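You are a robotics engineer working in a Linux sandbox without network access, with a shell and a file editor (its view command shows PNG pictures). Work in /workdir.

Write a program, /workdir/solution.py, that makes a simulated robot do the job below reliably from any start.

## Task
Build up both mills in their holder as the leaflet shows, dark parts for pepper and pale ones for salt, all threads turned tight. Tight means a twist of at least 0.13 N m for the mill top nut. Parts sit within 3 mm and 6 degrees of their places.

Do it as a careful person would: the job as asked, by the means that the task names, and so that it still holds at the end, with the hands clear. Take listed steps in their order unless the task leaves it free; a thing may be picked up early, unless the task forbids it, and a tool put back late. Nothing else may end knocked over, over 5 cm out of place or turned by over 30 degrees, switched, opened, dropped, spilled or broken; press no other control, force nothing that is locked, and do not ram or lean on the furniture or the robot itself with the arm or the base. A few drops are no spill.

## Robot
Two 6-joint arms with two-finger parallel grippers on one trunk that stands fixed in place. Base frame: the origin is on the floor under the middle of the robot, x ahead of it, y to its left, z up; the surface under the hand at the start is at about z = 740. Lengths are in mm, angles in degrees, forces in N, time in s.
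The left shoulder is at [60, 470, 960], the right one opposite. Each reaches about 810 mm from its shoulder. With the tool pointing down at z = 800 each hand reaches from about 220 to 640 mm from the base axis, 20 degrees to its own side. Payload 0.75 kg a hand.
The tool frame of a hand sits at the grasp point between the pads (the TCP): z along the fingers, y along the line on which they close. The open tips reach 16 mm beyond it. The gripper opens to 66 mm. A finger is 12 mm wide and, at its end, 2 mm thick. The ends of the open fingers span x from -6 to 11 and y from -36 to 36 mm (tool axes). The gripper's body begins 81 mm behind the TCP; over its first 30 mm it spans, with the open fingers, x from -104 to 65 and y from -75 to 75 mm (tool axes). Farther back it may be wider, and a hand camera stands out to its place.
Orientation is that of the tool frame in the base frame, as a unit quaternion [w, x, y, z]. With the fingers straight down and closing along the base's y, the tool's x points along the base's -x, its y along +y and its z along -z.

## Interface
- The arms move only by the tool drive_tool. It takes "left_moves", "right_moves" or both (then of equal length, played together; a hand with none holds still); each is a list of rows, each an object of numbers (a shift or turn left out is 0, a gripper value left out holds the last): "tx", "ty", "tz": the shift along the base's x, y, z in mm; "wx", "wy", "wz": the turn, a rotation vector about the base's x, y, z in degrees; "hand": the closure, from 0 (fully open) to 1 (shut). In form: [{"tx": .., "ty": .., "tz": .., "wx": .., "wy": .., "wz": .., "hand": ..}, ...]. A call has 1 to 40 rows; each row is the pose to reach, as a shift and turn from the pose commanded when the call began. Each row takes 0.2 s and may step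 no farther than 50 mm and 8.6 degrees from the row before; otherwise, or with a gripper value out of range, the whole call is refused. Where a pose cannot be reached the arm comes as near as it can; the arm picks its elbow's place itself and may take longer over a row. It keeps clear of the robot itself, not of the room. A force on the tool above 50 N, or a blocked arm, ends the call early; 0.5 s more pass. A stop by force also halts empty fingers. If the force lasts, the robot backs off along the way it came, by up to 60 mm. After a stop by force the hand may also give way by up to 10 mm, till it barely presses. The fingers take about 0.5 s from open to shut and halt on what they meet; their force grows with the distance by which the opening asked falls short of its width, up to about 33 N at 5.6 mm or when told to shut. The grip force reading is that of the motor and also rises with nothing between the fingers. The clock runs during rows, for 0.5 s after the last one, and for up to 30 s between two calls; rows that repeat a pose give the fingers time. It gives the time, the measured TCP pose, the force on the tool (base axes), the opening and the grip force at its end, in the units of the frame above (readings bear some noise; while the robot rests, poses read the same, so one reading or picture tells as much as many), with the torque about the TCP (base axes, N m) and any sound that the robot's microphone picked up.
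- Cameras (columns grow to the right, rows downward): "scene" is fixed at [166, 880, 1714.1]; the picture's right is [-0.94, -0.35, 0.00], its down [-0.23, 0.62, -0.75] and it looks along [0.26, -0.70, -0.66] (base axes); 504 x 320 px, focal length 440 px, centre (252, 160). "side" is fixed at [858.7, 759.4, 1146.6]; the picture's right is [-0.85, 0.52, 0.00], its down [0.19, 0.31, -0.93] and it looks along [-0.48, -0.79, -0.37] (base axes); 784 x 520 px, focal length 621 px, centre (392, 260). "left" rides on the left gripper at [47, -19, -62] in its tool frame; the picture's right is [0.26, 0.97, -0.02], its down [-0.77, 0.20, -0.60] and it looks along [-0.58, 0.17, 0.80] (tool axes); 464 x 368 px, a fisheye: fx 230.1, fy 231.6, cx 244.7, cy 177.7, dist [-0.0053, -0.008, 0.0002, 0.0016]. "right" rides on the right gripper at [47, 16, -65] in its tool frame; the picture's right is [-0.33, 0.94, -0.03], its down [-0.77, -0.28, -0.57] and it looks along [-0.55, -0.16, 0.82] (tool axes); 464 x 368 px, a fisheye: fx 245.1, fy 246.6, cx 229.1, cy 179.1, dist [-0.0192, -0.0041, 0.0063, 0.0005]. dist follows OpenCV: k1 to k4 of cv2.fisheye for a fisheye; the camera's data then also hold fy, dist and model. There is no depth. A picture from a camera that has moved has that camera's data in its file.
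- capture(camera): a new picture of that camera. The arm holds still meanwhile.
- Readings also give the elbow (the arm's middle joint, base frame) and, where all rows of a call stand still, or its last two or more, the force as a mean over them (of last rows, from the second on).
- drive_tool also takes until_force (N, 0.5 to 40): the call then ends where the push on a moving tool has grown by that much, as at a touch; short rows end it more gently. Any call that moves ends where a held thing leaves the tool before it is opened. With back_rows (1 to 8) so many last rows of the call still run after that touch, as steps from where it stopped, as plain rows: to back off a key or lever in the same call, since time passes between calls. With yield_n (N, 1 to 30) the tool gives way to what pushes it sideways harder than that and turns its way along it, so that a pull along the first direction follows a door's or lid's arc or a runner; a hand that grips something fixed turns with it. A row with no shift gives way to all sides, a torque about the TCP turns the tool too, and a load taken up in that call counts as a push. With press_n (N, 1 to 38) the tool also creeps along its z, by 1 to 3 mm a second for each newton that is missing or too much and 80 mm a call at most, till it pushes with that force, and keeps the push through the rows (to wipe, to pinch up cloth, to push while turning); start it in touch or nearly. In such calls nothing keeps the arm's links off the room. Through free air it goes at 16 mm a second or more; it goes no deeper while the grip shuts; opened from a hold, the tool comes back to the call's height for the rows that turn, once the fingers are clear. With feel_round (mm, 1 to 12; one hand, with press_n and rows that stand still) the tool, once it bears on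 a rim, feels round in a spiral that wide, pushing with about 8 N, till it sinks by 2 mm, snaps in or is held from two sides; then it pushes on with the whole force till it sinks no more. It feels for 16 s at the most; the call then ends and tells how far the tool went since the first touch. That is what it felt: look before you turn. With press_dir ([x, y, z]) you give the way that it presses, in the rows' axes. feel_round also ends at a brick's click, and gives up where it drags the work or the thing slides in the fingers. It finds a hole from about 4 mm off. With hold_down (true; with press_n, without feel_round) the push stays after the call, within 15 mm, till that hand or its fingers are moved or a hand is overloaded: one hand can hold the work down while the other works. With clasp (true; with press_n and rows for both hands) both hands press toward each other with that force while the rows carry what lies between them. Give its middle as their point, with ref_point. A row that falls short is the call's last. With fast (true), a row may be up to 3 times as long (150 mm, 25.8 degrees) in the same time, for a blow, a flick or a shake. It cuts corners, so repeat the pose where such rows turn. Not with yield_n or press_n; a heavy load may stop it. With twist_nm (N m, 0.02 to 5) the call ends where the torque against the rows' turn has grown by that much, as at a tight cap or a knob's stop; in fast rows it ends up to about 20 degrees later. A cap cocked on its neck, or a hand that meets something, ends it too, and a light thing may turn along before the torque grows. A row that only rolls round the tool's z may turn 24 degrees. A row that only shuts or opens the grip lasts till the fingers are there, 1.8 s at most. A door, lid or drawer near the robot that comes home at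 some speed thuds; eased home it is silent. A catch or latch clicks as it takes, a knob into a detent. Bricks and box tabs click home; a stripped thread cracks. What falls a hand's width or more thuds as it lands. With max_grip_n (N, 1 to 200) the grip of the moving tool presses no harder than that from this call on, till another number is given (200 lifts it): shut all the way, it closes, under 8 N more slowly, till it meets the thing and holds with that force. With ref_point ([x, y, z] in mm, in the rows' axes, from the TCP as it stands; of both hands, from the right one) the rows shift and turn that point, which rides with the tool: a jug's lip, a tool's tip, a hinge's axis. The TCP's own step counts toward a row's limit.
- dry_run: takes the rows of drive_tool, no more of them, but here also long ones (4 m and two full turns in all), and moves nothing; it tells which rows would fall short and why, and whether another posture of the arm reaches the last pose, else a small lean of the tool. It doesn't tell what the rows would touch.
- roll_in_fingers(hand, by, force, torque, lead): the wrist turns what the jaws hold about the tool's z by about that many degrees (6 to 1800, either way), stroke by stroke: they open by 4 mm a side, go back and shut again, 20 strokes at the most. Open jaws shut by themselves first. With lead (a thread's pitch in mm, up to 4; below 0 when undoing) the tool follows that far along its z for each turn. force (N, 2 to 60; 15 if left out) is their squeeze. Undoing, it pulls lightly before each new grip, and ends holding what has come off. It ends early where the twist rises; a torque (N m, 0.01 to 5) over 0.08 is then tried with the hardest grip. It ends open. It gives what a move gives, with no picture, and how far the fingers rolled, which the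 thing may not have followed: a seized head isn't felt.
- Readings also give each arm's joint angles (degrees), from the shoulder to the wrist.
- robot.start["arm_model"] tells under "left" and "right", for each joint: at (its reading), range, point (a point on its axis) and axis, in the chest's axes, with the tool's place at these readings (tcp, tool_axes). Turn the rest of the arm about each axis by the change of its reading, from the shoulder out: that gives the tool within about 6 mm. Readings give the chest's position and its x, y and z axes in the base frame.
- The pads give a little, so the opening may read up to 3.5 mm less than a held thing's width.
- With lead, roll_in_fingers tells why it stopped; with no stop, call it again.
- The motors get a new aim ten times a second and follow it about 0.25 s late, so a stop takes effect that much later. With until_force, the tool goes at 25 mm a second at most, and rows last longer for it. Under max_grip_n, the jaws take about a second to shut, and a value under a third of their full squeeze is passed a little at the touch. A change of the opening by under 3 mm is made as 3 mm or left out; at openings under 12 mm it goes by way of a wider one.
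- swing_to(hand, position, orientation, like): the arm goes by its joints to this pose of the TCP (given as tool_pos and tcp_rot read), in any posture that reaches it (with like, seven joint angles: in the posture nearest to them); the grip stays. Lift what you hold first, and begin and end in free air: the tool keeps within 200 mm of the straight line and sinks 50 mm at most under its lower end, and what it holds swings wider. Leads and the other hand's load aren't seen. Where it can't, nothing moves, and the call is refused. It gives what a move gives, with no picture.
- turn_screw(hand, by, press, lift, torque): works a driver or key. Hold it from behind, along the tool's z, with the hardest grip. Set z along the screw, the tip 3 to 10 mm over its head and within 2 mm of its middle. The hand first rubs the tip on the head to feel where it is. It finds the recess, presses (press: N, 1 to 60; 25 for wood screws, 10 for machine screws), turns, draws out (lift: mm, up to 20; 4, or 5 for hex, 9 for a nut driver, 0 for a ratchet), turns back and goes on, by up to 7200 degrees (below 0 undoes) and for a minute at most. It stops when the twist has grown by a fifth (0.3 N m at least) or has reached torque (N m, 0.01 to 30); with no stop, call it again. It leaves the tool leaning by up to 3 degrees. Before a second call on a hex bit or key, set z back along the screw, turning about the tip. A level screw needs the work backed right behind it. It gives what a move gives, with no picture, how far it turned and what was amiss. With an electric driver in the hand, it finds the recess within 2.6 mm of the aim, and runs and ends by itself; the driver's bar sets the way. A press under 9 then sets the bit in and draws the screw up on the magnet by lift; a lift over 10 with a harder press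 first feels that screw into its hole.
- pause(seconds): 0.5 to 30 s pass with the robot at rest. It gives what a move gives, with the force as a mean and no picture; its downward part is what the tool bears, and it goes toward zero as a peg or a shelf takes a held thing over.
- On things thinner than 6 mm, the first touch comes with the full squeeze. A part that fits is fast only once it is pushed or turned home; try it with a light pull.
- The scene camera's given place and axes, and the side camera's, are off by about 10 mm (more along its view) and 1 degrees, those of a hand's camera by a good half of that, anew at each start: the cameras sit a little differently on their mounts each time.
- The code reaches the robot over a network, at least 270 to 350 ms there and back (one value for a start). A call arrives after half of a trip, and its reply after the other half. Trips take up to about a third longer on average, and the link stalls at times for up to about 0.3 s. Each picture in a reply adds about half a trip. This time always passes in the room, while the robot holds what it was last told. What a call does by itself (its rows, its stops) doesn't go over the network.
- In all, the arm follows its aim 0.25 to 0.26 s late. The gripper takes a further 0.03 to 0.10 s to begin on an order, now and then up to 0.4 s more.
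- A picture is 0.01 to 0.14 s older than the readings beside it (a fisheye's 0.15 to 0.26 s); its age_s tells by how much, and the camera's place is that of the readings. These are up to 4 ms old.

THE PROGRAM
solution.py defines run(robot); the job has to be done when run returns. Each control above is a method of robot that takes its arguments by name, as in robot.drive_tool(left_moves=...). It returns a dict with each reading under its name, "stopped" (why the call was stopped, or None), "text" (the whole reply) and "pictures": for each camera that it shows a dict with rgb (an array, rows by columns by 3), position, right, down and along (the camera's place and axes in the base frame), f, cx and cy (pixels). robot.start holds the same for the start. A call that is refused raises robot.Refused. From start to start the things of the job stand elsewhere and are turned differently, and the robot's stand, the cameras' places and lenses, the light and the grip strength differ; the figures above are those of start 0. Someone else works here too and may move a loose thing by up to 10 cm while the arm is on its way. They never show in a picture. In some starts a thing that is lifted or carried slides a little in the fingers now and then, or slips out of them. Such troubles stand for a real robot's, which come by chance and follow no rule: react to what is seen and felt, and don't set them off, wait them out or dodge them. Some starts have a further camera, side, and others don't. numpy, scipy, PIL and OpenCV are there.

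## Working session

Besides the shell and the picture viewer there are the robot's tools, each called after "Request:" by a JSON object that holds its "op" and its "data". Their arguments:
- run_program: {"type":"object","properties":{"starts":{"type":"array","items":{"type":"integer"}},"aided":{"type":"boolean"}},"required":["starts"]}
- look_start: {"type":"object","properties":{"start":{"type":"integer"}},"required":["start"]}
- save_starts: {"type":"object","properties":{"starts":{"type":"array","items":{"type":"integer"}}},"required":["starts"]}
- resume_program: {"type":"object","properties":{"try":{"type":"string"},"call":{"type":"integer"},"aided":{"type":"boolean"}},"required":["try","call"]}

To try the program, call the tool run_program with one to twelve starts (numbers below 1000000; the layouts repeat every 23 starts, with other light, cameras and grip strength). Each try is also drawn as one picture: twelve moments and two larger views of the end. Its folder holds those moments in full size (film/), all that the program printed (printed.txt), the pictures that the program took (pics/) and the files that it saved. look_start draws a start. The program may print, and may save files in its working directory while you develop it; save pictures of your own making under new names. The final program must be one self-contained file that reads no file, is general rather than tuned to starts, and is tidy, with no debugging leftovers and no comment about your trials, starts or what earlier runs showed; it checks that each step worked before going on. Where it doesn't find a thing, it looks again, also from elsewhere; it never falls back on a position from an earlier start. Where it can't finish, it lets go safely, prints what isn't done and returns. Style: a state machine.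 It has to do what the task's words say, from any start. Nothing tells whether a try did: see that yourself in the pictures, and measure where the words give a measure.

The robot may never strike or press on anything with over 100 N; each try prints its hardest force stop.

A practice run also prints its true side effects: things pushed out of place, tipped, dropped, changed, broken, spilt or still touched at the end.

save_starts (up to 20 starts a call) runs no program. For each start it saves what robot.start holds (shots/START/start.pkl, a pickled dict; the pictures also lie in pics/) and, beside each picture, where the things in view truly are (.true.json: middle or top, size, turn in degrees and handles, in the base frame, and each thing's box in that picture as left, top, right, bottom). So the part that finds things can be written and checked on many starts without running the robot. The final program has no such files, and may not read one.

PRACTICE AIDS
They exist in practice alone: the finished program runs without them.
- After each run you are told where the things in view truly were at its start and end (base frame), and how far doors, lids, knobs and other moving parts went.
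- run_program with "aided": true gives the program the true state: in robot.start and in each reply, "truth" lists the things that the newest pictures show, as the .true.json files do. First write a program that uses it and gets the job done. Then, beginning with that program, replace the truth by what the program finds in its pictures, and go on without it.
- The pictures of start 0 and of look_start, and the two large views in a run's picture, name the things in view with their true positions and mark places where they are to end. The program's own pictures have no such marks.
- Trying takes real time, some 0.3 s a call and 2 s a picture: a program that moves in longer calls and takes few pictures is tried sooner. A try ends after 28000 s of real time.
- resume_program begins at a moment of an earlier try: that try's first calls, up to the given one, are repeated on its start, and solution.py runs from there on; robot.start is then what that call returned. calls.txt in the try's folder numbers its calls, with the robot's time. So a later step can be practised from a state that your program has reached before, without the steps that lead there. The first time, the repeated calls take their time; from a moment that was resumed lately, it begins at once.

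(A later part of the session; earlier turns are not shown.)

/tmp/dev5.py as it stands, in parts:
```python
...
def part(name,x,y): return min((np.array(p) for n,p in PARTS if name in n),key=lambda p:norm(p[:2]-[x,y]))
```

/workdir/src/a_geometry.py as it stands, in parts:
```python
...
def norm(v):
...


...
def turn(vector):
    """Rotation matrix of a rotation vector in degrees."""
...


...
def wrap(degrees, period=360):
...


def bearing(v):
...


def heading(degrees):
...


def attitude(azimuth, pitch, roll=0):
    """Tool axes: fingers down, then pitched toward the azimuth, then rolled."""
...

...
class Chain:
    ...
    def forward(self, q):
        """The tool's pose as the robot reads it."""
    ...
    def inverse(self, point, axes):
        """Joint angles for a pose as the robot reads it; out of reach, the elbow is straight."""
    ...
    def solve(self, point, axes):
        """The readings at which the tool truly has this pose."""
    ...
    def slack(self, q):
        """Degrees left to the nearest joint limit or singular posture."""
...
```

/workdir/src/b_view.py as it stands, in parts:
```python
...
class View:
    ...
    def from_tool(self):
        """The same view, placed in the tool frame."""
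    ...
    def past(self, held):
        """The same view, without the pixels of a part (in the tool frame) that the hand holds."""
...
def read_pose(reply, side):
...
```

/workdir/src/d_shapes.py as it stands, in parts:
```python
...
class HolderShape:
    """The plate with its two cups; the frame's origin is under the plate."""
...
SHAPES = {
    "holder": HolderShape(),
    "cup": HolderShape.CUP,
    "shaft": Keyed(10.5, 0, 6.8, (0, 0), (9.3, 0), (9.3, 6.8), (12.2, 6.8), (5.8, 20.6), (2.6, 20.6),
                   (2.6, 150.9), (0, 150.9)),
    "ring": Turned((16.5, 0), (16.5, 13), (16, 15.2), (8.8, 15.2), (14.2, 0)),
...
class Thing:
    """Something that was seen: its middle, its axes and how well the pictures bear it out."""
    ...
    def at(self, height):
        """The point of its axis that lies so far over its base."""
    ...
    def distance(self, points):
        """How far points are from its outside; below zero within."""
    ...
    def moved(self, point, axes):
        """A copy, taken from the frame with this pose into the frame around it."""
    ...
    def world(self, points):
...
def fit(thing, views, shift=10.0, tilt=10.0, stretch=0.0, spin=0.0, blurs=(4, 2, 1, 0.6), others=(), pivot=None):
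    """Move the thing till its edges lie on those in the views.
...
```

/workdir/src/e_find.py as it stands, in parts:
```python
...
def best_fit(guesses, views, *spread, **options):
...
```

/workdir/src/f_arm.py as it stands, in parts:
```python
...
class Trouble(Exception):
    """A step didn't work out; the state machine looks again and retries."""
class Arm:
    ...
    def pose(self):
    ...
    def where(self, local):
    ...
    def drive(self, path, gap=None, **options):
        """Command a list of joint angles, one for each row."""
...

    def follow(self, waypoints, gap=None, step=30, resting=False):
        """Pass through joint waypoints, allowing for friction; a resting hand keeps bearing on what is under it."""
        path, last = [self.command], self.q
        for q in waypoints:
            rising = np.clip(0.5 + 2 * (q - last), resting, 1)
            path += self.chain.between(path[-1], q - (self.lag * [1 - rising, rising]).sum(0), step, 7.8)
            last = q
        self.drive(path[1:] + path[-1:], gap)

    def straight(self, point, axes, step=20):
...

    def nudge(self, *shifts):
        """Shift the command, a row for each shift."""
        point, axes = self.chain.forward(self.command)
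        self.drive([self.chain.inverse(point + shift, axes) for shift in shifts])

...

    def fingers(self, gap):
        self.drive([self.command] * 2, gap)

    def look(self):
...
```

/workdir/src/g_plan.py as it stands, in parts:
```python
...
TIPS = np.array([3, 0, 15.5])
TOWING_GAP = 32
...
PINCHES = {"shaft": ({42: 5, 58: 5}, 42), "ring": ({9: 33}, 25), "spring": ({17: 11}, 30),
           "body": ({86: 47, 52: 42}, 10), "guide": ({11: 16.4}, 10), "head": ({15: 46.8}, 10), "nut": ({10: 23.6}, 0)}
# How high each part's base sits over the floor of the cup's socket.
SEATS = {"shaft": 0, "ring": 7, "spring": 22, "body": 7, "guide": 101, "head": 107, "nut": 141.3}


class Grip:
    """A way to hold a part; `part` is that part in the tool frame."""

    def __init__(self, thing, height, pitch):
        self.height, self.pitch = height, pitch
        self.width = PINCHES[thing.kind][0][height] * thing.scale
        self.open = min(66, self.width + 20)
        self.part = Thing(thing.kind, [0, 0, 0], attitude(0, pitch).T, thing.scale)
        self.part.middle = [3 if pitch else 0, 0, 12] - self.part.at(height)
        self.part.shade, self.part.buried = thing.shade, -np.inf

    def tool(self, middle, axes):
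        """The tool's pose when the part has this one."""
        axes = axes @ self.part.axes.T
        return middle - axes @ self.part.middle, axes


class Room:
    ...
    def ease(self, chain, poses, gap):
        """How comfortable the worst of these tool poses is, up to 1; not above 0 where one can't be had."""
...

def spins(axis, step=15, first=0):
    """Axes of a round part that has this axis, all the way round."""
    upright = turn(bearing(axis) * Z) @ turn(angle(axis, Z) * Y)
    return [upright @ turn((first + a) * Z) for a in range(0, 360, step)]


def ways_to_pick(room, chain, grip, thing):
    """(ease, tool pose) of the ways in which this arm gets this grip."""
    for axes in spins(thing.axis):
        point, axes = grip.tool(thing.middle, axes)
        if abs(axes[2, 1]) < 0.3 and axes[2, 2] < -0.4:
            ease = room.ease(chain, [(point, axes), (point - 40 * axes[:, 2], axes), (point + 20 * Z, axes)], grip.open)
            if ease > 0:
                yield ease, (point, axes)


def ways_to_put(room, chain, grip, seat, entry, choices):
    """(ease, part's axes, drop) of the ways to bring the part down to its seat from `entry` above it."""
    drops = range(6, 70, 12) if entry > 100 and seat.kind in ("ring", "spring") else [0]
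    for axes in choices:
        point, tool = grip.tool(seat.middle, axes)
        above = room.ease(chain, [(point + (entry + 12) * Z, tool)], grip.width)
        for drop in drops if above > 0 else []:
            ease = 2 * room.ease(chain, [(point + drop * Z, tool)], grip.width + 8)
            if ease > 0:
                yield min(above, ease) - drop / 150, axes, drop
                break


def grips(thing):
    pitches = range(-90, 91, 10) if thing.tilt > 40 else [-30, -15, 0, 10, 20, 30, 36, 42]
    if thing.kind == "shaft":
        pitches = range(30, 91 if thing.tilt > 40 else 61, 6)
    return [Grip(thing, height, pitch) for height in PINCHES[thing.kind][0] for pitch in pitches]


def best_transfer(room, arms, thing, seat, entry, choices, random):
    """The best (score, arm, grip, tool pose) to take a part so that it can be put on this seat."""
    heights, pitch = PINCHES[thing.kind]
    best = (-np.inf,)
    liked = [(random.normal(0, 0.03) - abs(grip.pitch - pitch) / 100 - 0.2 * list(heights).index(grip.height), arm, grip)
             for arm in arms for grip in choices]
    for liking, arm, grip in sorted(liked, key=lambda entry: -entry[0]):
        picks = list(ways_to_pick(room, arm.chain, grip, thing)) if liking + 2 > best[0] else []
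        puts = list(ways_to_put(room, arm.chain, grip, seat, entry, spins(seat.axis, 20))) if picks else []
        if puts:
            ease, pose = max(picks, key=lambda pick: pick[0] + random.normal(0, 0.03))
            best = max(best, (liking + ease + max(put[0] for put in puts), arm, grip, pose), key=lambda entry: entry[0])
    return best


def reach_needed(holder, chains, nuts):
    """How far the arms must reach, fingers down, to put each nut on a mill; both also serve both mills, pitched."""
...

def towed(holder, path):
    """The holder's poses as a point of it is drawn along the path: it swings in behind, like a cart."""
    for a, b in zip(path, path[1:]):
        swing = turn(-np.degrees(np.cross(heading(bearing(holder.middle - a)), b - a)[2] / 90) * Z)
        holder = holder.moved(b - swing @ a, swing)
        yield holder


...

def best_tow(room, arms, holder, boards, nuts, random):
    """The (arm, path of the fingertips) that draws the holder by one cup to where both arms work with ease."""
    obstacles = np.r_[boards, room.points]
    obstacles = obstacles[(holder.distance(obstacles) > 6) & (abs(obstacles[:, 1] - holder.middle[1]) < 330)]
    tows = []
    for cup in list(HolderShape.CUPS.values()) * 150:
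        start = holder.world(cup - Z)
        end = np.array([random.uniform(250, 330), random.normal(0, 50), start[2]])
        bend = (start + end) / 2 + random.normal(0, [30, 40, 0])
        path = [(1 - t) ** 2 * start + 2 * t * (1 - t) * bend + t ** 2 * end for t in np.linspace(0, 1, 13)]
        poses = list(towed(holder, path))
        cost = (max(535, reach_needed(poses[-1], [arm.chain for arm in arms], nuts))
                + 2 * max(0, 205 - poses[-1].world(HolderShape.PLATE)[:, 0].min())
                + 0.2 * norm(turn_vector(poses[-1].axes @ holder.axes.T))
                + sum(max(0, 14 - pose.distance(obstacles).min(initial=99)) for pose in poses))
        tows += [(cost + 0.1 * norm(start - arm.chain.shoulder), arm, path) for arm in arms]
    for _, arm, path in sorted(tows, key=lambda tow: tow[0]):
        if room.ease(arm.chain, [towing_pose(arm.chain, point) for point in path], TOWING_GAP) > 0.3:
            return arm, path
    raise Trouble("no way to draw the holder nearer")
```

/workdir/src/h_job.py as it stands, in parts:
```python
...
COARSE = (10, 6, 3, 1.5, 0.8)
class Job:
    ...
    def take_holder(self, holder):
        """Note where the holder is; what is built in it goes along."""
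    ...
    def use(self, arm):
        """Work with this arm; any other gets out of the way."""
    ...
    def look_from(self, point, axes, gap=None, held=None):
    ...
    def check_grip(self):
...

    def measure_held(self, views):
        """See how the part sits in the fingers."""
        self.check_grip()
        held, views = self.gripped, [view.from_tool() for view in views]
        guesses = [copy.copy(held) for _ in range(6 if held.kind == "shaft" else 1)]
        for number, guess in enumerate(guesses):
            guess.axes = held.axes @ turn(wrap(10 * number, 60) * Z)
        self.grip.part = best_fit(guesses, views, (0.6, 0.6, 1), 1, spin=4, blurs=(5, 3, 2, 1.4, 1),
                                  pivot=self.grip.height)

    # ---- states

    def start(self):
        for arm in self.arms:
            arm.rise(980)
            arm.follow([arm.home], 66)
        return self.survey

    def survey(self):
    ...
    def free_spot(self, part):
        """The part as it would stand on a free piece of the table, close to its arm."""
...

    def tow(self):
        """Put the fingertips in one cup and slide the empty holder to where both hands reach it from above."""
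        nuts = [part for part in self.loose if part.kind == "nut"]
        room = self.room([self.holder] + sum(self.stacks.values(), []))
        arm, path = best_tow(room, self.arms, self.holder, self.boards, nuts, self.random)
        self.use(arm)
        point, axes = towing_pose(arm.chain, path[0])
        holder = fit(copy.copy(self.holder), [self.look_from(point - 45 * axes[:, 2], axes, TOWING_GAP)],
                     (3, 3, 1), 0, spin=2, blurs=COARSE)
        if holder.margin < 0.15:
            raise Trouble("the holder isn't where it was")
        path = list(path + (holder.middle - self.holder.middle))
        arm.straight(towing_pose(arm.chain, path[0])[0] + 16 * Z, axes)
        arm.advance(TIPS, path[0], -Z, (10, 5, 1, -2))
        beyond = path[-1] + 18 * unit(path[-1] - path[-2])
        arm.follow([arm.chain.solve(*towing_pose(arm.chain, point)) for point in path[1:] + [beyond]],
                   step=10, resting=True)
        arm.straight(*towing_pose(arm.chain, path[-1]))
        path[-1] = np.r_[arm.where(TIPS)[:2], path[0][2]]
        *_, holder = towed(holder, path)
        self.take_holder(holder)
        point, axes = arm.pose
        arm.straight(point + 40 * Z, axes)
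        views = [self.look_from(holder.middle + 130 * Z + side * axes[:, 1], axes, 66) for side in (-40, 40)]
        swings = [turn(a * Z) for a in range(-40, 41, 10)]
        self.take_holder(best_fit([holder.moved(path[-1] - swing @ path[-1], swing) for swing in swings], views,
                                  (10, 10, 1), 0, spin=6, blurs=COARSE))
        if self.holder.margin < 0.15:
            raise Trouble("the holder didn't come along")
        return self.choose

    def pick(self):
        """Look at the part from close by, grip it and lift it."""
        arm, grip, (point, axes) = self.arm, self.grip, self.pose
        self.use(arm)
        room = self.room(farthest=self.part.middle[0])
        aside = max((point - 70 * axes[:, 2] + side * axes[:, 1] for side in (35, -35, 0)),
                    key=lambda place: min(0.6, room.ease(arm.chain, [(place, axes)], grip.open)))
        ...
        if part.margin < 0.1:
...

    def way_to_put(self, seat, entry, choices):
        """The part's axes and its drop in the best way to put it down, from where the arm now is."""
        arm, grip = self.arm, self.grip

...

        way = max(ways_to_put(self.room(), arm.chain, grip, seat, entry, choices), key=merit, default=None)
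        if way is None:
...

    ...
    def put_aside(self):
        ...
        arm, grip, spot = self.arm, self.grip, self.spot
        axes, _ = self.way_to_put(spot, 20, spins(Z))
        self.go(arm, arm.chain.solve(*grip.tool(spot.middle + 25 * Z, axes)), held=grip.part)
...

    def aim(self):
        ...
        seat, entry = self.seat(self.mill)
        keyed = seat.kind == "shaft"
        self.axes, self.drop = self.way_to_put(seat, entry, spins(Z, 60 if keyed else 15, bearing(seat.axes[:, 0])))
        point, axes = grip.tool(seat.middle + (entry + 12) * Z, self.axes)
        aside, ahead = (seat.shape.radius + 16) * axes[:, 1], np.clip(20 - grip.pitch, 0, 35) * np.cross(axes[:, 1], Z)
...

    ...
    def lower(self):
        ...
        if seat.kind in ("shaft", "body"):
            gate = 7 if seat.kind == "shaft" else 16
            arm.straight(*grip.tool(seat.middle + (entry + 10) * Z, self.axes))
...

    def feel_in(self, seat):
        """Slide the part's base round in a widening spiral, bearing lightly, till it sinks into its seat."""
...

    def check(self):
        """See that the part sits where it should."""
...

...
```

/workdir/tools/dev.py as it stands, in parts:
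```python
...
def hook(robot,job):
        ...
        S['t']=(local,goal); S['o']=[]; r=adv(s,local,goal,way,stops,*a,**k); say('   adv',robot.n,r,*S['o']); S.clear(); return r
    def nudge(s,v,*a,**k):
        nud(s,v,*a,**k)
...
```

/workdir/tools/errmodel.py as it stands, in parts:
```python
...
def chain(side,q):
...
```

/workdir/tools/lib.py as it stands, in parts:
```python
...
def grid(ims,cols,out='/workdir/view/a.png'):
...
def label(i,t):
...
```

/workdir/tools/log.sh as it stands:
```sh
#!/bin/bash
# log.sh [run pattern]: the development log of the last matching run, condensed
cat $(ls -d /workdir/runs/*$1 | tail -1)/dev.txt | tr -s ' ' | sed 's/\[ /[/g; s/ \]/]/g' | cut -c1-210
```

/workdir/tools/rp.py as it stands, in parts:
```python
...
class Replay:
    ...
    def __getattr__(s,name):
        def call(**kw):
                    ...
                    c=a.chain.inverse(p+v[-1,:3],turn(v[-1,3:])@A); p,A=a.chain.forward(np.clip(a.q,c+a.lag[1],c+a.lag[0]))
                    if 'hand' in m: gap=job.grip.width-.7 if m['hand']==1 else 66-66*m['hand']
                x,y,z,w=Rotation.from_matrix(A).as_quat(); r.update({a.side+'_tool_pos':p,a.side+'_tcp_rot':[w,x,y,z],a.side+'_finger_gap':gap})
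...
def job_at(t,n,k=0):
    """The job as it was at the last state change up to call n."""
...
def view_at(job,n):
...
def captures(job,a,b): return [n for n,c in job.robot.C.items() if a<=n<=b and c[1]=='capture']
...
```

```bash
cd /workdir; tools/py <<'E'
job,st=job_at('020_start5',99)
C=job.robot.C
for n in captures(job,82,130):
    print(n,[(t['name'][:8],t['centre'],t['yaw'],t.get('tilt')) for t in C[n][3]['truth'] if 'holder' in t['name'] or 'pepper grinder shaft' in t['name']])
a=job.arm
for n in range(100,114):
    if C[n][1]=='drive_tool':
        r=C[n][3]; q=a.chain.inverse(*read_pose(r,a.side)); p,A=a.chain.pose(q); m=C[n][2][a.side+'_moves']
        print(n,len(m),np.array([m[-1][k] for k in('tx','ty','tz')]),p,'yaw %.1f'%bearing(A[:,1]),r[a.side+'_contact_force'],r[a.side+'_finger_gap'])
print(bearing(job.stacks['pepper'][0].axes[:,0]), job.holder.scale)
grid([label(view_at(job,n).rgb[::-1,::-1],n) for n in (102,114)],2)
E
```

```text
85 [('mill hol', [351.0, -10.0, 746.0], -46.0, 0), ('pepper g', [612.0, -284.0, 818.0], 159.0, 0)]
87 [('mill hol', [351.0, -10.0, 746.0], -46.0, 0), ('pepper g', [612.0, -284.0, 818.0], 159.0, 0)]
94 [('mill hol', [351.0, -10.0, 746.0], -46.0, 0), ('pepper g', [612.0, -284.0, 850.0], 160.0, 0)]
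97 [('mill hol', [351.0, -10.0, 746.0], -46.0, 0), ('pepper g', [347.0, 34.0, 851.0], -167.0, 1)]
99 [('mill hol', [351.0, -10.0, 746.0], -46.0, 0), ('pepper g', [289.0, 28.0, 847.0], -167.0, 1)]
102 [('mill hol', [351.0, -10.0, 746.0], -46.0, 0), ('pepper g', [316.0, 31.0, 839.0], -166.0, 1)]
114 [('mill hol', [351.0, -8.0, 746.0], -47.0, 0), ('pepper g', [318.0, 35.0, 825.0], -166.0, 0)]
116 [('mill hol', [351.0, -8.0, 746.0], -47.0, 0), ('pepper g', [318.0, 35.0, 825.0], -166.0, 0)]
121 [('mill hol', [351.0, -8.0, 746.0], -47.0, 0), ('pepper g', [318.0, 35.0, 825.0], -166.0, 0)]
123 [('mill hol', [351.0, -8.0, 746.0], -47.0, 0), ('pepper g', [318.0, 35.0, 825.0], -166.0, 0)]
130 [('mill hol', [351.0, -8.0, 746.0], -47.0, 0), ('pepper g', [318.0, 35.0, 825.0], -166.0, 0)]
100 4 [27.5  3.3 -6.5] [314.2  23.3 824.8] yaw -172.8 [-6.4, -6.7, 2.5] 4.9
101 3 [ -0.8   0.1 -10.2] [313.7  22.9 814.8] yaw -172.7 [-5.3, -7.2, 3.7] 4.9
103 1 [-0.3  1.8 -0.9] [313.1  23.7 813.8] yaw -172.5 [-4.8, -7.0, 3.7] 4.9
104 1 [ 0.1  0.8 -1.9] [313.   25.3 812.3] yaw -172.5 [-4.5, -6.7, 4.9] 4.9
105 1 [ 0.2 -0.1 -2.2] [313.3  25.8 810.9] yaw -172.7 [-4.5, -6.5, 4.4] 4.9
106 1 [ 0.1 -0.3 -3.5] [312.9  25.7 807.4] yaw -172.5 [-4.9, -6.6, 3.6] 4.9
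107 1 [ 0.2 -0.3 -3.2] [313.2  25.7 805.9] yaw -172.4 [-4.5, -5.9, 6.1] 4.9
108 1 [ 0.1 -0.5 -4.4] [314.1  26.6 805.8] yaw -172.8 [-5.7, -7.9, 10.1] 4.9
109 10 [-0.1 -0.9  0. ] [314.8  27.3 805.7] yaw -172.7 [-3.8, -5.7, 9.6] 4.9
110 10 [-1.1  1.2  0. ] [315.2  28.1 805.8] yaw -172.9 [-0.8, -3.7, 6.7] 4.9
111 10 [ 2.7 -0.4  0. ] [314.9  27.  801.8] yaw -172.7 [-5.0, -4.8, 4.3] 4.9
112 2 [0. 0. 0.] [314.8  27.1 801.2] yaw -172.5 [-5.5, -5.5, 3.7] 13.9
113 6 [  2.4 -23.4  50.1] [318.    3.7 838.9] yaw -172.5 [5.7, 8.4, -8.7] 13.9
-46.22902354317785 1.0448138762779409
```

View /workdir/view/a.png

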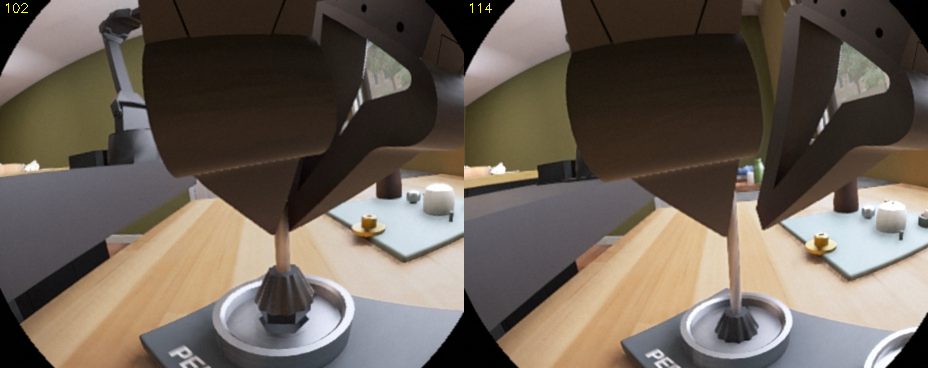

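```bash
cd /workdir; cp -r src /tmp/src_old; python3 - <<'E'
import re
def sub(f,a,b,new):
    s=open(f).read(); i=s.index(a); j=s.index(b,i) if b else len(s); open(f,'w').write(s[:i]+new+s[j:])
open('/workdir/tools/ed.py','w').write('''def sub(f,a,b,new):
    f='/workdir/src/'+f; s=open(f).read(); assert s.count(a)==1,(a,s.count(a)); i=s.index(a); j=s.index(b,i+1) if b else len(s); open(f,'w').write(s[:i]+new+s[j:])
def rep(f,a,new):
    f='/workdir/src/'+f; s=open(f).read(); assert s.count(a)==1,(a,s.count(a)); open(f,'w').write(s.replace(a,new))
''')
E
cd tools; python3 - <<'E'
from ed import *
sub('f_arm.py','    def nudge(','    def fingers(','''    def nudge(self, local, steps):
        """Shift the command and turn it about the vertical through a point of the tool: rows of (x, y, z, degrees)."""
        point, axes = self.chain.forward(self.command)
        turned = [turn(step[3] * Z) @ axes for step in steps]
        self.drive([self.chain.inverse(point + step[:3] + (axes - to) @ local, to) for step, to in zip(steps, turned)])

    def advance(self, local, goal, way, stops, slack=3.0):
        """Bring a point of the tool along a line to the goal, correcting at stops so far before it.

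        Returns False as soon as something holds it back by more than the slack.
        """
        ahead = (goal - self.where(local)) @ way
        for number, stop in enumerate(stops):
            error = goal - ahead * way - self.where(local)
            shift = (ahead - stop) * way + error * np.clip(norm(error) / 3, 0.5, 0.9)
            self.nudge(local, np.linspace(0, np.r_[shift, 0], int(norm(shift) / 6) + 2)[1:])
            ahead = stop
            if (goal - self.where(local)) @ way > stop + slack + 5 * (number == 0):
                return False
        return True

    def feel_in(self, local, goal, tries=16):
        """Lower a point of the tool to the goal. Where it is held up, jiggle it ever more widely, bearing lightly."""
        height = self.where(local)[2]
        ordered, stuck = height, 0
        while stuck < tries and ordered > goal[2] - 1.5:
            error = goal - self.where(local)
            height = min(height, goal[2] - error[2])
            steps = [np.r_[0.4 * error[:2], height - 2.6 - ordered, 0]]
            if height - ordered > 2:
                stuck += 1
                size = 0.5 + 0.12 * stuck
                steps[:0] = [steps[0] + size * np.r_[heading(a), 2.5 * (-1) ** stuck] for a in range(0, 361, 60)]
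            self.nudge(local, steps)
            ordered = height - 2.6

''')
rep('f_arm.py','step=30, resting=False):','step=30, resting=0.0):')
sub('g_plan.py','class Grip:','    def tool(','''class Grip:
    """A way to hold a part; `part` is that part in the tool frame."""

    def __init__(self, thing, height, pitch, spin):
        self.height, self.pitch = height, pitch
        self.width = PINCHES[thing.kind][0][height] * thing.scale
        self.open = min(66, self.width + 20)
        self.part = Thing(thing.kind, [0, 0, 0], attitude(spin, pitch).T, thing.scale)
        self.part.middle = [3 if pitch else 0, 0, 12] - self.part.at(height)
        self.part.shade, self.part.buried = thing.shade, -np.inf

''')
rep('g_plan.py','"spring": 22,','"spring": 20.6,')
sub('g_plan.py','def spins(','def ways_to_pick','''def spins(thing):
    """The axes of a part, turned all the way round by steps that leave it the same."""
    return [thing.axes @ turn(a * Z) for a in range(0, 360, 60 if thing.kind == "shaft" else 15)]


''')
rep('g_plan.py','for axes in spins(thing.axis):','for axes in spins(thing):')
rep('g_plan.py','seat, entry, choices):\n    """(ease, part','seat, entry):\n    """(ease, part')
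rep('g_plan.py','    for axes in choices:\n','    for axes in spins(seat):\n')
rep('g_plan.py','seat, entry, spins(seat.axis, 20)))','seat, entry))')
rep('g_plan.py','    return [Grip(thing, height, pitch) for height in PINCHES[thing.kind][0] for pitch in pitches]','''    turns = (0, 15, 30, 45) if thing.kind == "shaft" else (0,)
    return [Grip(thing, *choice) for choice in itertools.product(PINCHES[thing.kind][0], pitches, turns)]''')
sub('g_plan.py','def towed(',None,'''def best_tow(room, arms, holder, boards, nuts, random):
    """The arm and its tool poses that draw the holder by one cup to where both arms work with ease."""
    obstacles = np.r_[boards, room.points]
    obstacles = obstacles[(holder.distance(obstacles) > 6) & (abs(obstacles[:, 1] - holder.middle[1]) < 330)]
    tracks = []
    for _ in range(300):
        shift = np.r_[[random.uniform(250, 330), random.normal(0, 30)] - holder.middle[:2], 0]
        bend, spin = random.normal(0, [50, 70, 0]), random.uniform(-15, 15)
        track = [Thing("holder", holder.middle + t * shift + t * (1 - t) * bend, turn(t * spin * Z) @ holder.axes,
                       holder.scale) for t in np.linspace(0, 1, 11)]
        cost = (max(535, reach_needed(track[-1], [arm.chain for arm in arms], nuts)) + 0.2 * abs(spin)
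                + 2 * max(0, 205 - track[-1].world(HolderShape.PLATE)[:, 0].min()) + 0.02 * norm(bend)
                + sum(max(0, 14 - pose.distance(obstacles).min(initial=99)) for pose in track))
        tracks.append((cost, track))
    tracks = [track for _, track in sorted(tracks, key=lambda entry: entry[0])[:30]]
    for track, pitch, arm, cup in itertools.product(tracks, range(0, 37, 6), arms, HolderShape.CUPS.values()):
        axes = holder.axes.T @ attitude(bearing(holder.world(cup) - arm.chain.shoulder), pitch)
        poses = [(pose.world(cup) - pose.axes @ axes @ TIPS, pose.axes @ axes) for pose in track]
        if room.ease(arm.chain, poses, TOWING_GAP) > 0.6:
            return arm, poses
    raise Trouble("no way to draw the holder nearer")
''')
sub('h_job.py','    def measure_held(','    # ---- states','''    def measure_held(self, views):
        """See how the part sits in the fingers: about as it was gripped, unless it has plainly slid."""
        self.check_grip()
        held, views, pivot = self.gripped, [view.from_tool() for view in views], self.grip.height
        guesses = [copy.copy(held) for _ in range(6 if held.kind == "shaft" else 1)]
        for number, guess in enumerate(guesses):
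            guess.axes = held.axes @ turn(wrap(10 * number, 60) * Z)
        held = best_fit(guesses, views, (0.6, 0.6, 1), 1, spin=4, blurs=(5, 3, 2, 1.4, 1), pivot=pivot)
        slid = fit(copy.copy(held), views, 4, 8, spin=4, blurs=(14, 9, 5, 3, 2, 1.4, 1), pivot=pivot)
        if slid.margin > 1.2 * held.margin + 0.04:
            held = self.gripped = slid
        self.grip.part = held

''')
sub('h_job.py','    def tow(','    def pick(','''    def tow(self):
        """Spread the fingertips in one cup and slide the empty holder to where both hands reach it from above."""
        nuts = [part for part in self.loose if part.kind == "nut"]
        room = self.room([self.holder] + sum(self.stacks.values(), []))
        arm, poses = best_tow(room, self.arms, self.holder, self.boards, nuts, self.random)
        self.use(arm)
        point, axes = poses[0]
        holder = fit(copy.copy(self.holder), [self.look_from(point - 45 * axes[:, 2], axes, TOWING_GAP)],
                     (3, 3, 1), 0, spin=2, blurs=COARSE)
        if holder.margin < 0.15:
            raise Trouble("the holder isn't where it was")
        point = point + holder.middle - self.holder.middle
        arm.straight(point + 18 * Z, axes)
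        arm.advance(TIPS, point + axes @ TIPS, -Z, (12, 7, 3, 0))
        arm.fingers(66)
        if not TOWING_GAP < arm.gap < 55:
            raise Trouble("the fingers aren't in the cup")
        point, axes = arm.pose
        holder = holder.moved(-point @ axes, axes.T)
        arm.follow([arm.chain.solve(*pose) for pose in poses[1:]], step=10, resting=0.5)
        holder = holder.moved(*arm.pose)
        holder.middle[2], holder.axes = self.holder.middle[2], turn(bearing(holder.axes[:, 0]) * Z)
        self.take_holder(holder)
        arm.fingers(TOWING_GAP - 8)
        point, axes = arm.pose
        arm.straight(point + 40 * Z, axes)
        views = [self.look_from(holder.middle + 130 * Z + side * axes[:, 1], axes, 66) for side in (-40, 40)]
        swings = [turn(a * Z) for a in (-10, 0, 10)]
        self.take_holder(best_fit([holder.moved(point - swing @ point, swing) for swing in swings], views,
                                  (10, 10, 1), 0, spin=6, blurs=COARSE))
        if self.holder.margin < 0.15:
            raise Trouble("the holder didn't come along")
        return self.choose

''')
rep('h_job.py','def way_to_put(self, seat, entry, choices):','def way_to_put(self, seat, entry):')
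rep('h_job.py','grip, seat, entry, choices), key','grip, seat, entry), key')
rep('h_job.py','self.way_to_put(spot, 20, spins(Z))','self.way_to_put(spot, 20)')
sub('h_job.py','        keyed = seat.kind','        point, axes = grip.tool(seat.middle + (entry + 12)','''        if not any(ways_to_put(self.room(), arm.chain, grip, seat, entry)):
            self.spot = self.free_spot(self.part)
            return self.put_aside
        self.axes, self.drop = self.way_to_put(seat, entry)
''')
sub('h_job.py','            gate = 7 if','        self.check_grip()\n        self.short','''            gate = 7.5
            arm.straight(*grip.tool(seat.middle + (entry + 10) * Z, self.axes))
            arm.advance(grip.part.at(0), seat.at(0), -Z, np.arange(gate + 9, entry + 5, 18)[::-1], 9)
            view = arm.look()
            self.measure_held([view])
            fit(stack[0], [view.past(grip.part)], (1, 1, 0), 0, others=stack[1:])
            seat, _ = self.seat(self.mill)
            arm.advance(grip.part.at(0), seat.at(0), -Z, gate + np.array([6, 4, 2]))
            arm.feel_in(grip.part.at(0), seat.at(0))
        else:
            tip = stack[1].at(SHAPES["shaft"].height)
            arm.straight(*grip.tool(tip + seat.middle - seat.at(0) + 10 * Z, self.axes))
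            if seat.kind == "nut":
                arm.advance(grip.part.at(0), tip, -Z, (7, 4.5, 2, -1, -4))
                return self.tighten
            if (arm.advance(grip.part.at(0), tip, -Z, (7, 4.5, 2, -1, -4, -7, -10))
                    and arm.advance(grip.part.at(0), seat.at(0), -Z, np.arange(self.drop + 8, entry - 10, 15)[::-1], 7)):
                arm.feel_in(grip.part.at(0), seat.at(0) + self.drop * Z, 8)
''')
sub('h_job.py','    def feel_in(','    def check(','')
E
sed -i 's/def nudge(s,v,\*a,\*\*k):/def feel(s,local,goal,*a):\n        S["t"]=(local,goal); S["o"]=[]; fee(s,local,goal,*a); say("   feel",robot.n,*S["o"]); S.clear()\n    fee=Arm.feel_in; Arm.feel_in=feel\n    def nudge(s,v,*a,**k):/' dev.py
sed -i 's/cut -c1-210/cut -c1-330/' log.sh
cd ..; bash tools/log.sh 019_start5 | grep -v fit | head; grep -n "tow\b" runs/019_start5/dev.txt | head -3
```

```text
66 0s choose 0
66 0s tow 0
 adv 74 False (-0.3 -1.3 8.4) (-0.6 -0.9 4.4) (0.1 -0.4 3.9) (2.4 2.2 4.2)
82 27s choose 0
82 27s pick 0 right pepper shaft pepper [607.7 -288.2 817.1] pitch 48 h 42 
 adv 91 True (-6.8 -16.1 18.1) (-4.5 -9.7 9.8) (-3.1 -4.1 2.9) (0.3 0.1 0.5)
94 40s aim 0 gap 5.1
99 49s lower 0
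 adv 108 False (1.0 1.1 14.0) (0.8 2.0 12.3) (1.1 2.5 11.4) (-1.2 0.8 6.3) (-1.1 1.1 5.2) (0.0 1.7 4.5)
109 57s aim 0 gap 5.1
2:66 0s tow 0
3:   fit 69 tow holder [507.7 -60.8 732.3] moved [-0.7  0.5 -0. ] tilt 0.0 m 0.25 true-fit [ 4.3  2.8 13.7] tilt 0 dyaw 1
5:   fit 82 tow holder [347.  -12.8 732.2] moved [34.7  9.3 -0.1] tilt 0.0 m 0.34 true-fit [ 4.   2.8 13.8] tilt 0 dyaw 0
```

```bash
cd /workdir/tools; timeout 500 python3 rp.py 019_start5 66 66 2>&1 | tail -8 | cut -c1-900; rm -f dev.txt; python3 mk.py -s 'name=="tighten" or count>90'
```

```text
choose tow 75
Traceback (most recent call last):
  File "/workdir/tools/rp.py", line 52, in <module>
    while state and len(o)<150: o.append(state.__name__); state=job.step(state) if hasattr(job,'step') else state()
                                                                                                            ~~~~~^^
  File "/workdir/src/h_job.py", line 170, in tow
    raise Trouble("the fingers aren't in the cup")
lib.Trouble: the fingers aren't in the cup
```

```bash
cd /workdir/tools; sed -i "s/if 'hand' in m: gap=job.grip.width-.7 if m\['hand'\]==1 else 66-66\*m\['hand'\]/if 'hand' in m: gap=job.grip.width-.7 if m['hand']==1 else 44 if m['hand']==0 and not v.any() else 66-66*m['hand']/" rp.py; timeout 500 python3 rp.py 019_start5 66 66 2>&1 | tail -8 | cut -c1-900; rm -f dev.txt
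```

```text
           ~~~~~~~~~~~~~^^
  File "/workdir/src/f_arm.py", line 114, in look
    picture = self.robot.capture(camera=self.side)["pictures"][self.side]
              ~~~~~~~~~~~~~~~~~~^^^^^^^^^^^^^^^^^^
  File "/workdir/tools/rp.py", line 32, in call
    pic=decode(next(c[3] for c in s.C.values() if a.side in (c[3].get('pictures') or ())))['pictures'][a.side]; B=A@a.mount[1]
               ~~~~^^^^^^^^^^^^^^^^^^^^^^^^^^^^^^^^^^^^^^^^^^^^^^^^^^^^^^^^^^^^^^^^^^^^^^
StopIteration
```

Request:
{"op": "run_program", "data": {"starts": [5], "aided": true}}

```text
start 5: the program ran to its end; ended at 748 s after 509 calls; force stops 0; side effects: mills ring pepper is still touched; picture: runs/021_start5/film.png
truly, at the start (base frame, mm): mill holder middle [512.0, -58.0, 746.0], turned -82.0 degrees; pepper grinder shaft middle [612.0, -284.0, 818.0], turned 159.0 degrees; pepper grinder ring middle [415.0, -412.0, 747.0], turned 97.0 degrees; mill spring middle [448.0, 342.0, 745.0], turned -91.0 degrees; pepper mill body middle [561.0, 306.0, 792.0], turned -24.0 degrees; shaft guide middle [434.0, 165.0, 748.0], turned -140.0 degrees; pepper mill head middle [552.0, -393.0, 757.0], turned 127.0 degrees; salt grinder shaft middle [622.0, 142.0, 818.0], turned -30.0 degrees; salt grinder ring middle [620.0, -202.0, 739.0], turned -46.0 degrees; mill spring middle [524.0, -289.0, 753.0], turned -73.0 degrees; salt mill body middle [504.0, -240.0, 792.0], turned 28.0 degrees; shaft guide middle [635.0, 259.0, 748.0], turned -159.0 degrees; salt mill head middle [561.0, 173.0, 757.0], turned 160.0 degrees; mill top nut middle [564.0, 237.0, 749.0], turned -170.0 degrees; mill top nut middle [434.0, -246.0, 749.0], turned 71.0 degrees; parts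 board middle [542.0, 208.0, 742.0], turned -88.0 degrees
truly, at the end (base frame, mm): mill holder middle [346.0, -9.0, 746.0], turned -92.0 degrees; pepper grinder shaft middle [352.0, 45.0, 825.0], turned -153.0 degrees; pepper grinder ring middle [353.0, 45.0, 918.0], turned 179.0 degrees; mill spring middle [448.0, 342.0, 745.0], turned -91.0 degrees; pepper mill body middle [561.0, 306.0, 792.0], turned -24.0 degrees; shaft guide middle [433.0, 165.0, 748.0], turned -140.0 degrees; pepper mill head middle [552.0, -393.0, 757.0], turned 127.0 degrees; salt grinder shaft middle [349.0, -64.0, 825.0], turned -35.0 degrees; salt grinder ring middle [620.0, -202.0, 739.0], turned -46.0 degrees; mill spring middle [524.0, -289.0, 753.0], turned -73.0 degrees; salt mill body middle [504.0, -240.0, 792.0], turned 28.0 degrees; shaft guide middle [635.0, 259.0, 748.0], turned -159.0 degrees; salt mill head middle [561.0, 173.0, 757.0], turned 160.0 degrees; mill top nut middle [564.0, 237.0, 749.0], turned -170.0 degrees; mill top nut middle [434.0, -246.0, 749.0], turned 71.0 degrees; parts board middle [542.0, 209.0, 742.0], turned -88.0 degrees
```

```bash
cd /workdir; bash tools/log.sh | head -90
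```

```text
0 0s start 0
4 4s survey 0
66 91s choose 0
66 91s tow 0
 fit 69 tow holder [506.4 -61.4 730.5] moved [-1. 0.1 -0.4] tilt 0.0 m 0.33 true-fit [5.6 3.4 15.5] tilt 0 dyaw 1
 adv 74 True (1.4 0.5 14.5) (1.8 2.0 8.2) (-0.9 -0.2 1.3) (-1.2 -0.2 0.2)
 fit 83 tow holder [340.8 -11.7 730.5] moved [-18.9 9.4 -0.3] tilt 0.0 m 0.37 true-fit [5.2 2.7 15.5] tilt 0 dyaw 0
83 128s choose 0
83 129s pick 0 right pepper shaft pepper [607.5 -288. 817.1] pitch 42 h 42 
 fit 88 pick shaft [606.5 -287.8 817.] moved [-1. 0.2 -0.1] tilt 0.2 m 0.53 true-fit [5.5 3.8 1.] tilt 0 dyaw -21
 adv 92 True (-4.2 -17.0 18.7) (-4.3 -9.1 9.8) (-2.5 -4.5 4.1) (-0.0 0.4 0.0)
 fit 95 measure_held shaft [3.8 0.7 11.4] moved [-0.1 0.7 0.2] tilt 0.7 m 0.34 true-fit [5.2 3.4 1.5] tilt 1 dyaw 4
 fit 95 measure_held shaft [4.3 1. 10.5] moved [0.4 1. -0.6] tilt 0.6 m 0.35 true-fit [6. 4.8 1.2] tilt 1 dyaw 1
95 142s aim 0 gap 4.6
 fit 100 measure_held shaft [5. 0.7 12.2] moved [1.1 0.7 1.] tilt 1.2 m 0.37 true-fit [3.7 3.2 -0.1] tilt 1 dyaw -1
 fit 100 measure_held shaft [5.4 0.9 11.9] moved [1.5 0.9 0.7] tilt 1.0 m 0.38 true-fit [3.2 4.5 -0.1] tilt 1 dyaw -0
 fit 100 measure_mill cup [348.2 41.9 752.8] moved [-0.7 -0.7 -0.1] tilt 0.0 m 0.45 
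100 152s lower 0
 adv 102 True (-0.0 -0.8 17.3)
 fit 103 measure_held shaft [4.9 0.7 12.1] moved [1. 0.7 0.9] tilt 0.9 m 0.38 true-fit [4.2 2.9 0.6] tilt 1 dyaw -0
 fit 103 measure_held shaft [5.3 0.9 11.8] moved [1.4 0.9 0.7] tilt 0.4 m 0.38 true-fit [3.9 4.2 0.7] tilt 1 dyaw 1
 fit 103 lower cup [348.3 41.9 752.8] moved [0.1 0.1 0.] tilt 0.0 m 0.45 
 adv 106 True (-0.4 -1.8 12.7) (0.9 -0.2 11.8) (0.9 -0.5 9.0)
 feel 114 (1.3 -0.6 7.6) (1.7 0.0 7.8) (0.6 0.4 6.2) (0.2 0.1 5.8) (0.3 0.4 5.7) (-0.2 -0.2 2.4) (-0.3 -0.1 1.1) (-0.3 -0.1 1.1)
116 171s check 0
 fit 119 check shaft [347.9 42.2 824.] moved [-0.4 0.3 0.] tilt 1.4 m 0.38 true-fit [4.1 2.8 1.] tilt 0 dyaw -1
119 173s choose 1
119 173s pick 1 left salt shaft salt [618.8 138. 817.1] pitch 42 h 42 
 fit 126 pick shaft [620. 137.6 817.9] moved [1.2 -0.4 0.8] tilt 0.7 m 0.41 true-fit [2. 4.4 0.1] tilt 0 dyaw 30
 adv 130 True (-17.8 -0.2 20.1) (-10.5 -0.0 10.0) (-4.9 0.3 4.2) (0.6 0.2 -0.1)
 fit 133 measure_held shaft [3.6 -0. 11.2] moved [0.2 -0. 0.] tilt 1.1 m 0.32 true-fit [2.4 3.8 0.2] tilt 0 dyaw 0
 fit 133 measure_held shaft [3.8 -0.1 10.7] moved [0.4 -0.1 -0.5] tilt 0.9 m 0.32 true-fit [3. 3.8 -0.1] tilt 0 dyaw 0
133 189s aim 1 gap 4.9
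 fit 138 measure_held shaft [3.2 -0.2 11.9] moved [-0.1 -0.2 0.7] tilt 1.4 m 0.39 true-fit [1.3 3.2 -0.3] tilt 1 dyaw -3
 fit 138 measure_held shaft [2.8 -0.2 13.] moved [-0.6 -0.2 1.7] tilt 2.1 m 0.41 true-fit [-0.3 3.1 0.2] tilt 1 dyaw -1
 fit 138 measure_mill cup [344.7 -67.3 754.] moved [0.4 -0.8 1.1] tilt 0.0 m 0.48 
138 198s lower 1
 adv 140 True (-0.9 -1.1 16.0)
 fit 141 measure_held shaft [3.3 -0.2 11.5] moved [-0. -0.2 0.2] tilt 0.6 m 0.39 true-fit [2.3 4. -0.5] tilt 1 dyaw -3
 fit 141 measure_held shaft [2.9 -0.1 12.4] moved [-0.5 -0.1 1.2] tilt 1.3 m 0.39 true-fit [0.7 4. -0.1] tilt 1 dyaw -1
 fit 141 lower cup [344.9 -67.4 754.] moved [0.2 -0.1 0.] tilt 0.0 m 0.51 
 adv 144 True (-1.6 -0.1 14.3) (-1.5 0.1 10.9) (-0.5 -0.3 9.0)
 feel 149 (0.4 -1.6 9.0) (1.1 -1.0 7.5) (1.1 -1.2 7.1) (0.0 0.1 0.9) (0.2 -0.5 0.8)
151 213s check 1
 fit 154 check shaft [345.9 -67.7 825.7] moved [1.1 -0.4 0.5] tilt 0.3 m 0.44 true-fit [3.1 3.7 -0.7] tilt 0 dyaw -3
154 215s choose 2
154 216s pick 2 right pepper ring pepper [410.5 -414.7 746.6] pitch 42 h 9 
 fit 161 pick ring [410. -413.2 746.8] moved [-0.5 1.6 0.2] tilt 1.4 m 0.62 true-fit [5. 1.2 0.2] tilt 0
 adv 165 True (-6.0 15.8 21.7) (-5.6 8.0 10.0) (-3.9 2.3 3.6) (-1.9 -1.9 -0.5)
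 fit 168 measure_held ring [3.8 1.2 11.3] moved [0.3 1.2 0.7] tilt 1.4 m 0.56 true-fit [4.7 0.9 1.3] tilt 0
 fit 168 measure_held ring [3.7 1.2 11.4] moved [0.2 1.2 0.8] tilt 1.1 m 0.58 true-fit [4.6 1. 1.4] tilt 0
168 232s aim 2 gap 35.0
 fit 173 measure_held ring [3.5 1.2 11.5] moved [0.1 1.2 0.8] tilt 0.6 m 0.55 true-fit [5.5 1.7 0.7] tilt 1
 fit 173 measure_held ring [3.4 1.1 11.7] moved [-0.1 1.1 1.] tilt 1.1 m 0.56 true-fit [5.3 1.7 0.8] tilt 1
 fit 173 measure_mill cup [349.6 42.1 752.8] moved [1.3 0.2 0.1] tilt 0.0 m 0.13 
 fit 173 measure_mill shaft [348.8 43.1 824.2] moved [0.5 1.2 0.1] tilt 0.2 m 0.52 true-fit [3.2 1.9 0.8] tilt 0 dyaw -1
173 243s lower 2
 adv 178 False (-0.5 0.1 6.3) (-0.7 0.2 5.6) (0.5 -0.1 4.3) (0.3 0.5 3.3)
179 249s aim 2 gap 34.9
 fit 183 measure_held ring [3.5 1.1 11.5] moved [0. 1.1 0.8] tilt 0.1 m 0.56 true-fit [5.1 2.1 1.] tilt 0
 fit 183 measure_held ring [3.4 1.1 11.7] moved [-0.1 1.1 1.] tilt 0.4 m 0.56 true-fit [4.9 2. 1.1] tilt 0
 fit 183 measure_mill cup [349.8 42.2 752.8] moved [0.2 0.1 0.] tilt 0.0 m 0.17 
 fit 183 measure_mill shaft [348.1 43. 824.5] moved [-0.6 -0.1 0.3] tilt 0.3 m 0.53 true-fit [3.9 2. 0.5] tilt 0 dyaw -1
183 253s lower 2
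 adv 186 False (0.3 -1.2 7.0) (0.8 -0.9 7.6)
187 257s aim 2 gap 34.9
 fit 191 measure_held ring [3.6 1.1 11.5] moved [0.1 1.1 0.8] tilt 0.5 m 0.56 true-fit [5.5 1.9 0.8] tilt 0
 fit 191 measure_held ring [3.4 1.1 11.6] moved [-0.1 1.1 1.] tilt 0.0 m 0.57 true-fit [5.3 1.9 0.9] tilt 0
 fit 191 measure_mill cup [349.8 42.2 752.8] moved [0. 0. 0.] tilt 0.0 m 0.00 
 fit 191 measure_mill shaft [348.8 43.3 824.5] moved [0.7 0.3 -0.] tilt 0.1 m 0.52 true-fit [3.2 1.7 0.5] tilt 0 dyaw -1
191 262s lower 2
 adv 195 False (0.1 -0.3 7.0) (0.2 0.0 6.6) (0.6 0.3 6.2)
196 267s aim 2 gap 34.9
 fit 200 measure_held ring [3.5 1.1 11.5] moved [0. 1.1 0.9] tilt 0.3 m 0.56 true-fit [4.9 1.8 0.4] tilt 0
 fit 200 measure_held ring [3.4 1.1 11.7] moved [-0.1 1.1 1.1] tilt 0.2 m 0.57 true-fit [4.7 1.7 0.5] tilt 0
 fit 200 measure_mill cup [349.9 42.4 752.8] moved [0.2 0.2 0.] tilt 0.0 m 0.24 
 fit 200 measure_mill shaft [348.7 43.2 824.5] moved [-0.2 -0.1 0.] tilt 0.2 m 0.51 true-fit [3.3 1.8 0.5] tilt 0 dyaw -1
200 272s lower 2
 adv 204 False (0.3 -0.5 7.0) (0.6 -0.3 7.1) (0.8 -0.4 5.1)
205 277s aim 2 gap 34.9
 fit 209 measure_held ring [3.5 1.1 11.5] moved [0. 1.1 0.9] tilt 0.4 m 0.57 true-fit [4.8 2.5 1.] tilt 0
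 fit 209 measure_held ring [3.4 1.1 11.7] moved [-0.1 1.1 1.1] tilt 0.4 m 0.57 true-fit [4.6 2.5 1.] tilt 0
 fit 209 measure_mill cup [349.5 42.8 752.8] moved [-0.4 0.4 -0.] tilt 0.0 m 0.29 
 fit 209 measure_mill shaft [348.4 43.2 824.4] moved [-0.3 0. -0.1] tilt 0.1 m 0.53 true-fit [3.6 1.8 0.6] tilt 0 dyaw -1
209 282s lower 2
 adv 213 False (0.4 0.1 7.1) (0.1 -1.1 5.3) (0.4 -0.5 5.6)
214 288s aim 2 gap 34.9
 fit 218 measure_held ring [3.6 1.2 11.5] moved [0.1 1.2 0.8] tilt 0.3 m 0.57 true-fit [5.8 1.6 0.6] tilt 0
 fit 218 measure_held ring [3.5 1.1 11.6] moved [-0. 1.1 1.] tilt 0.1 m 0.57 true-fit [5.6 1.6 0.7] tilt 0
 fit 218 measure_mill cup [349.5 42.8 752.8] moved [0. 0. 0.] tilt 0.0 m 0.00 
```

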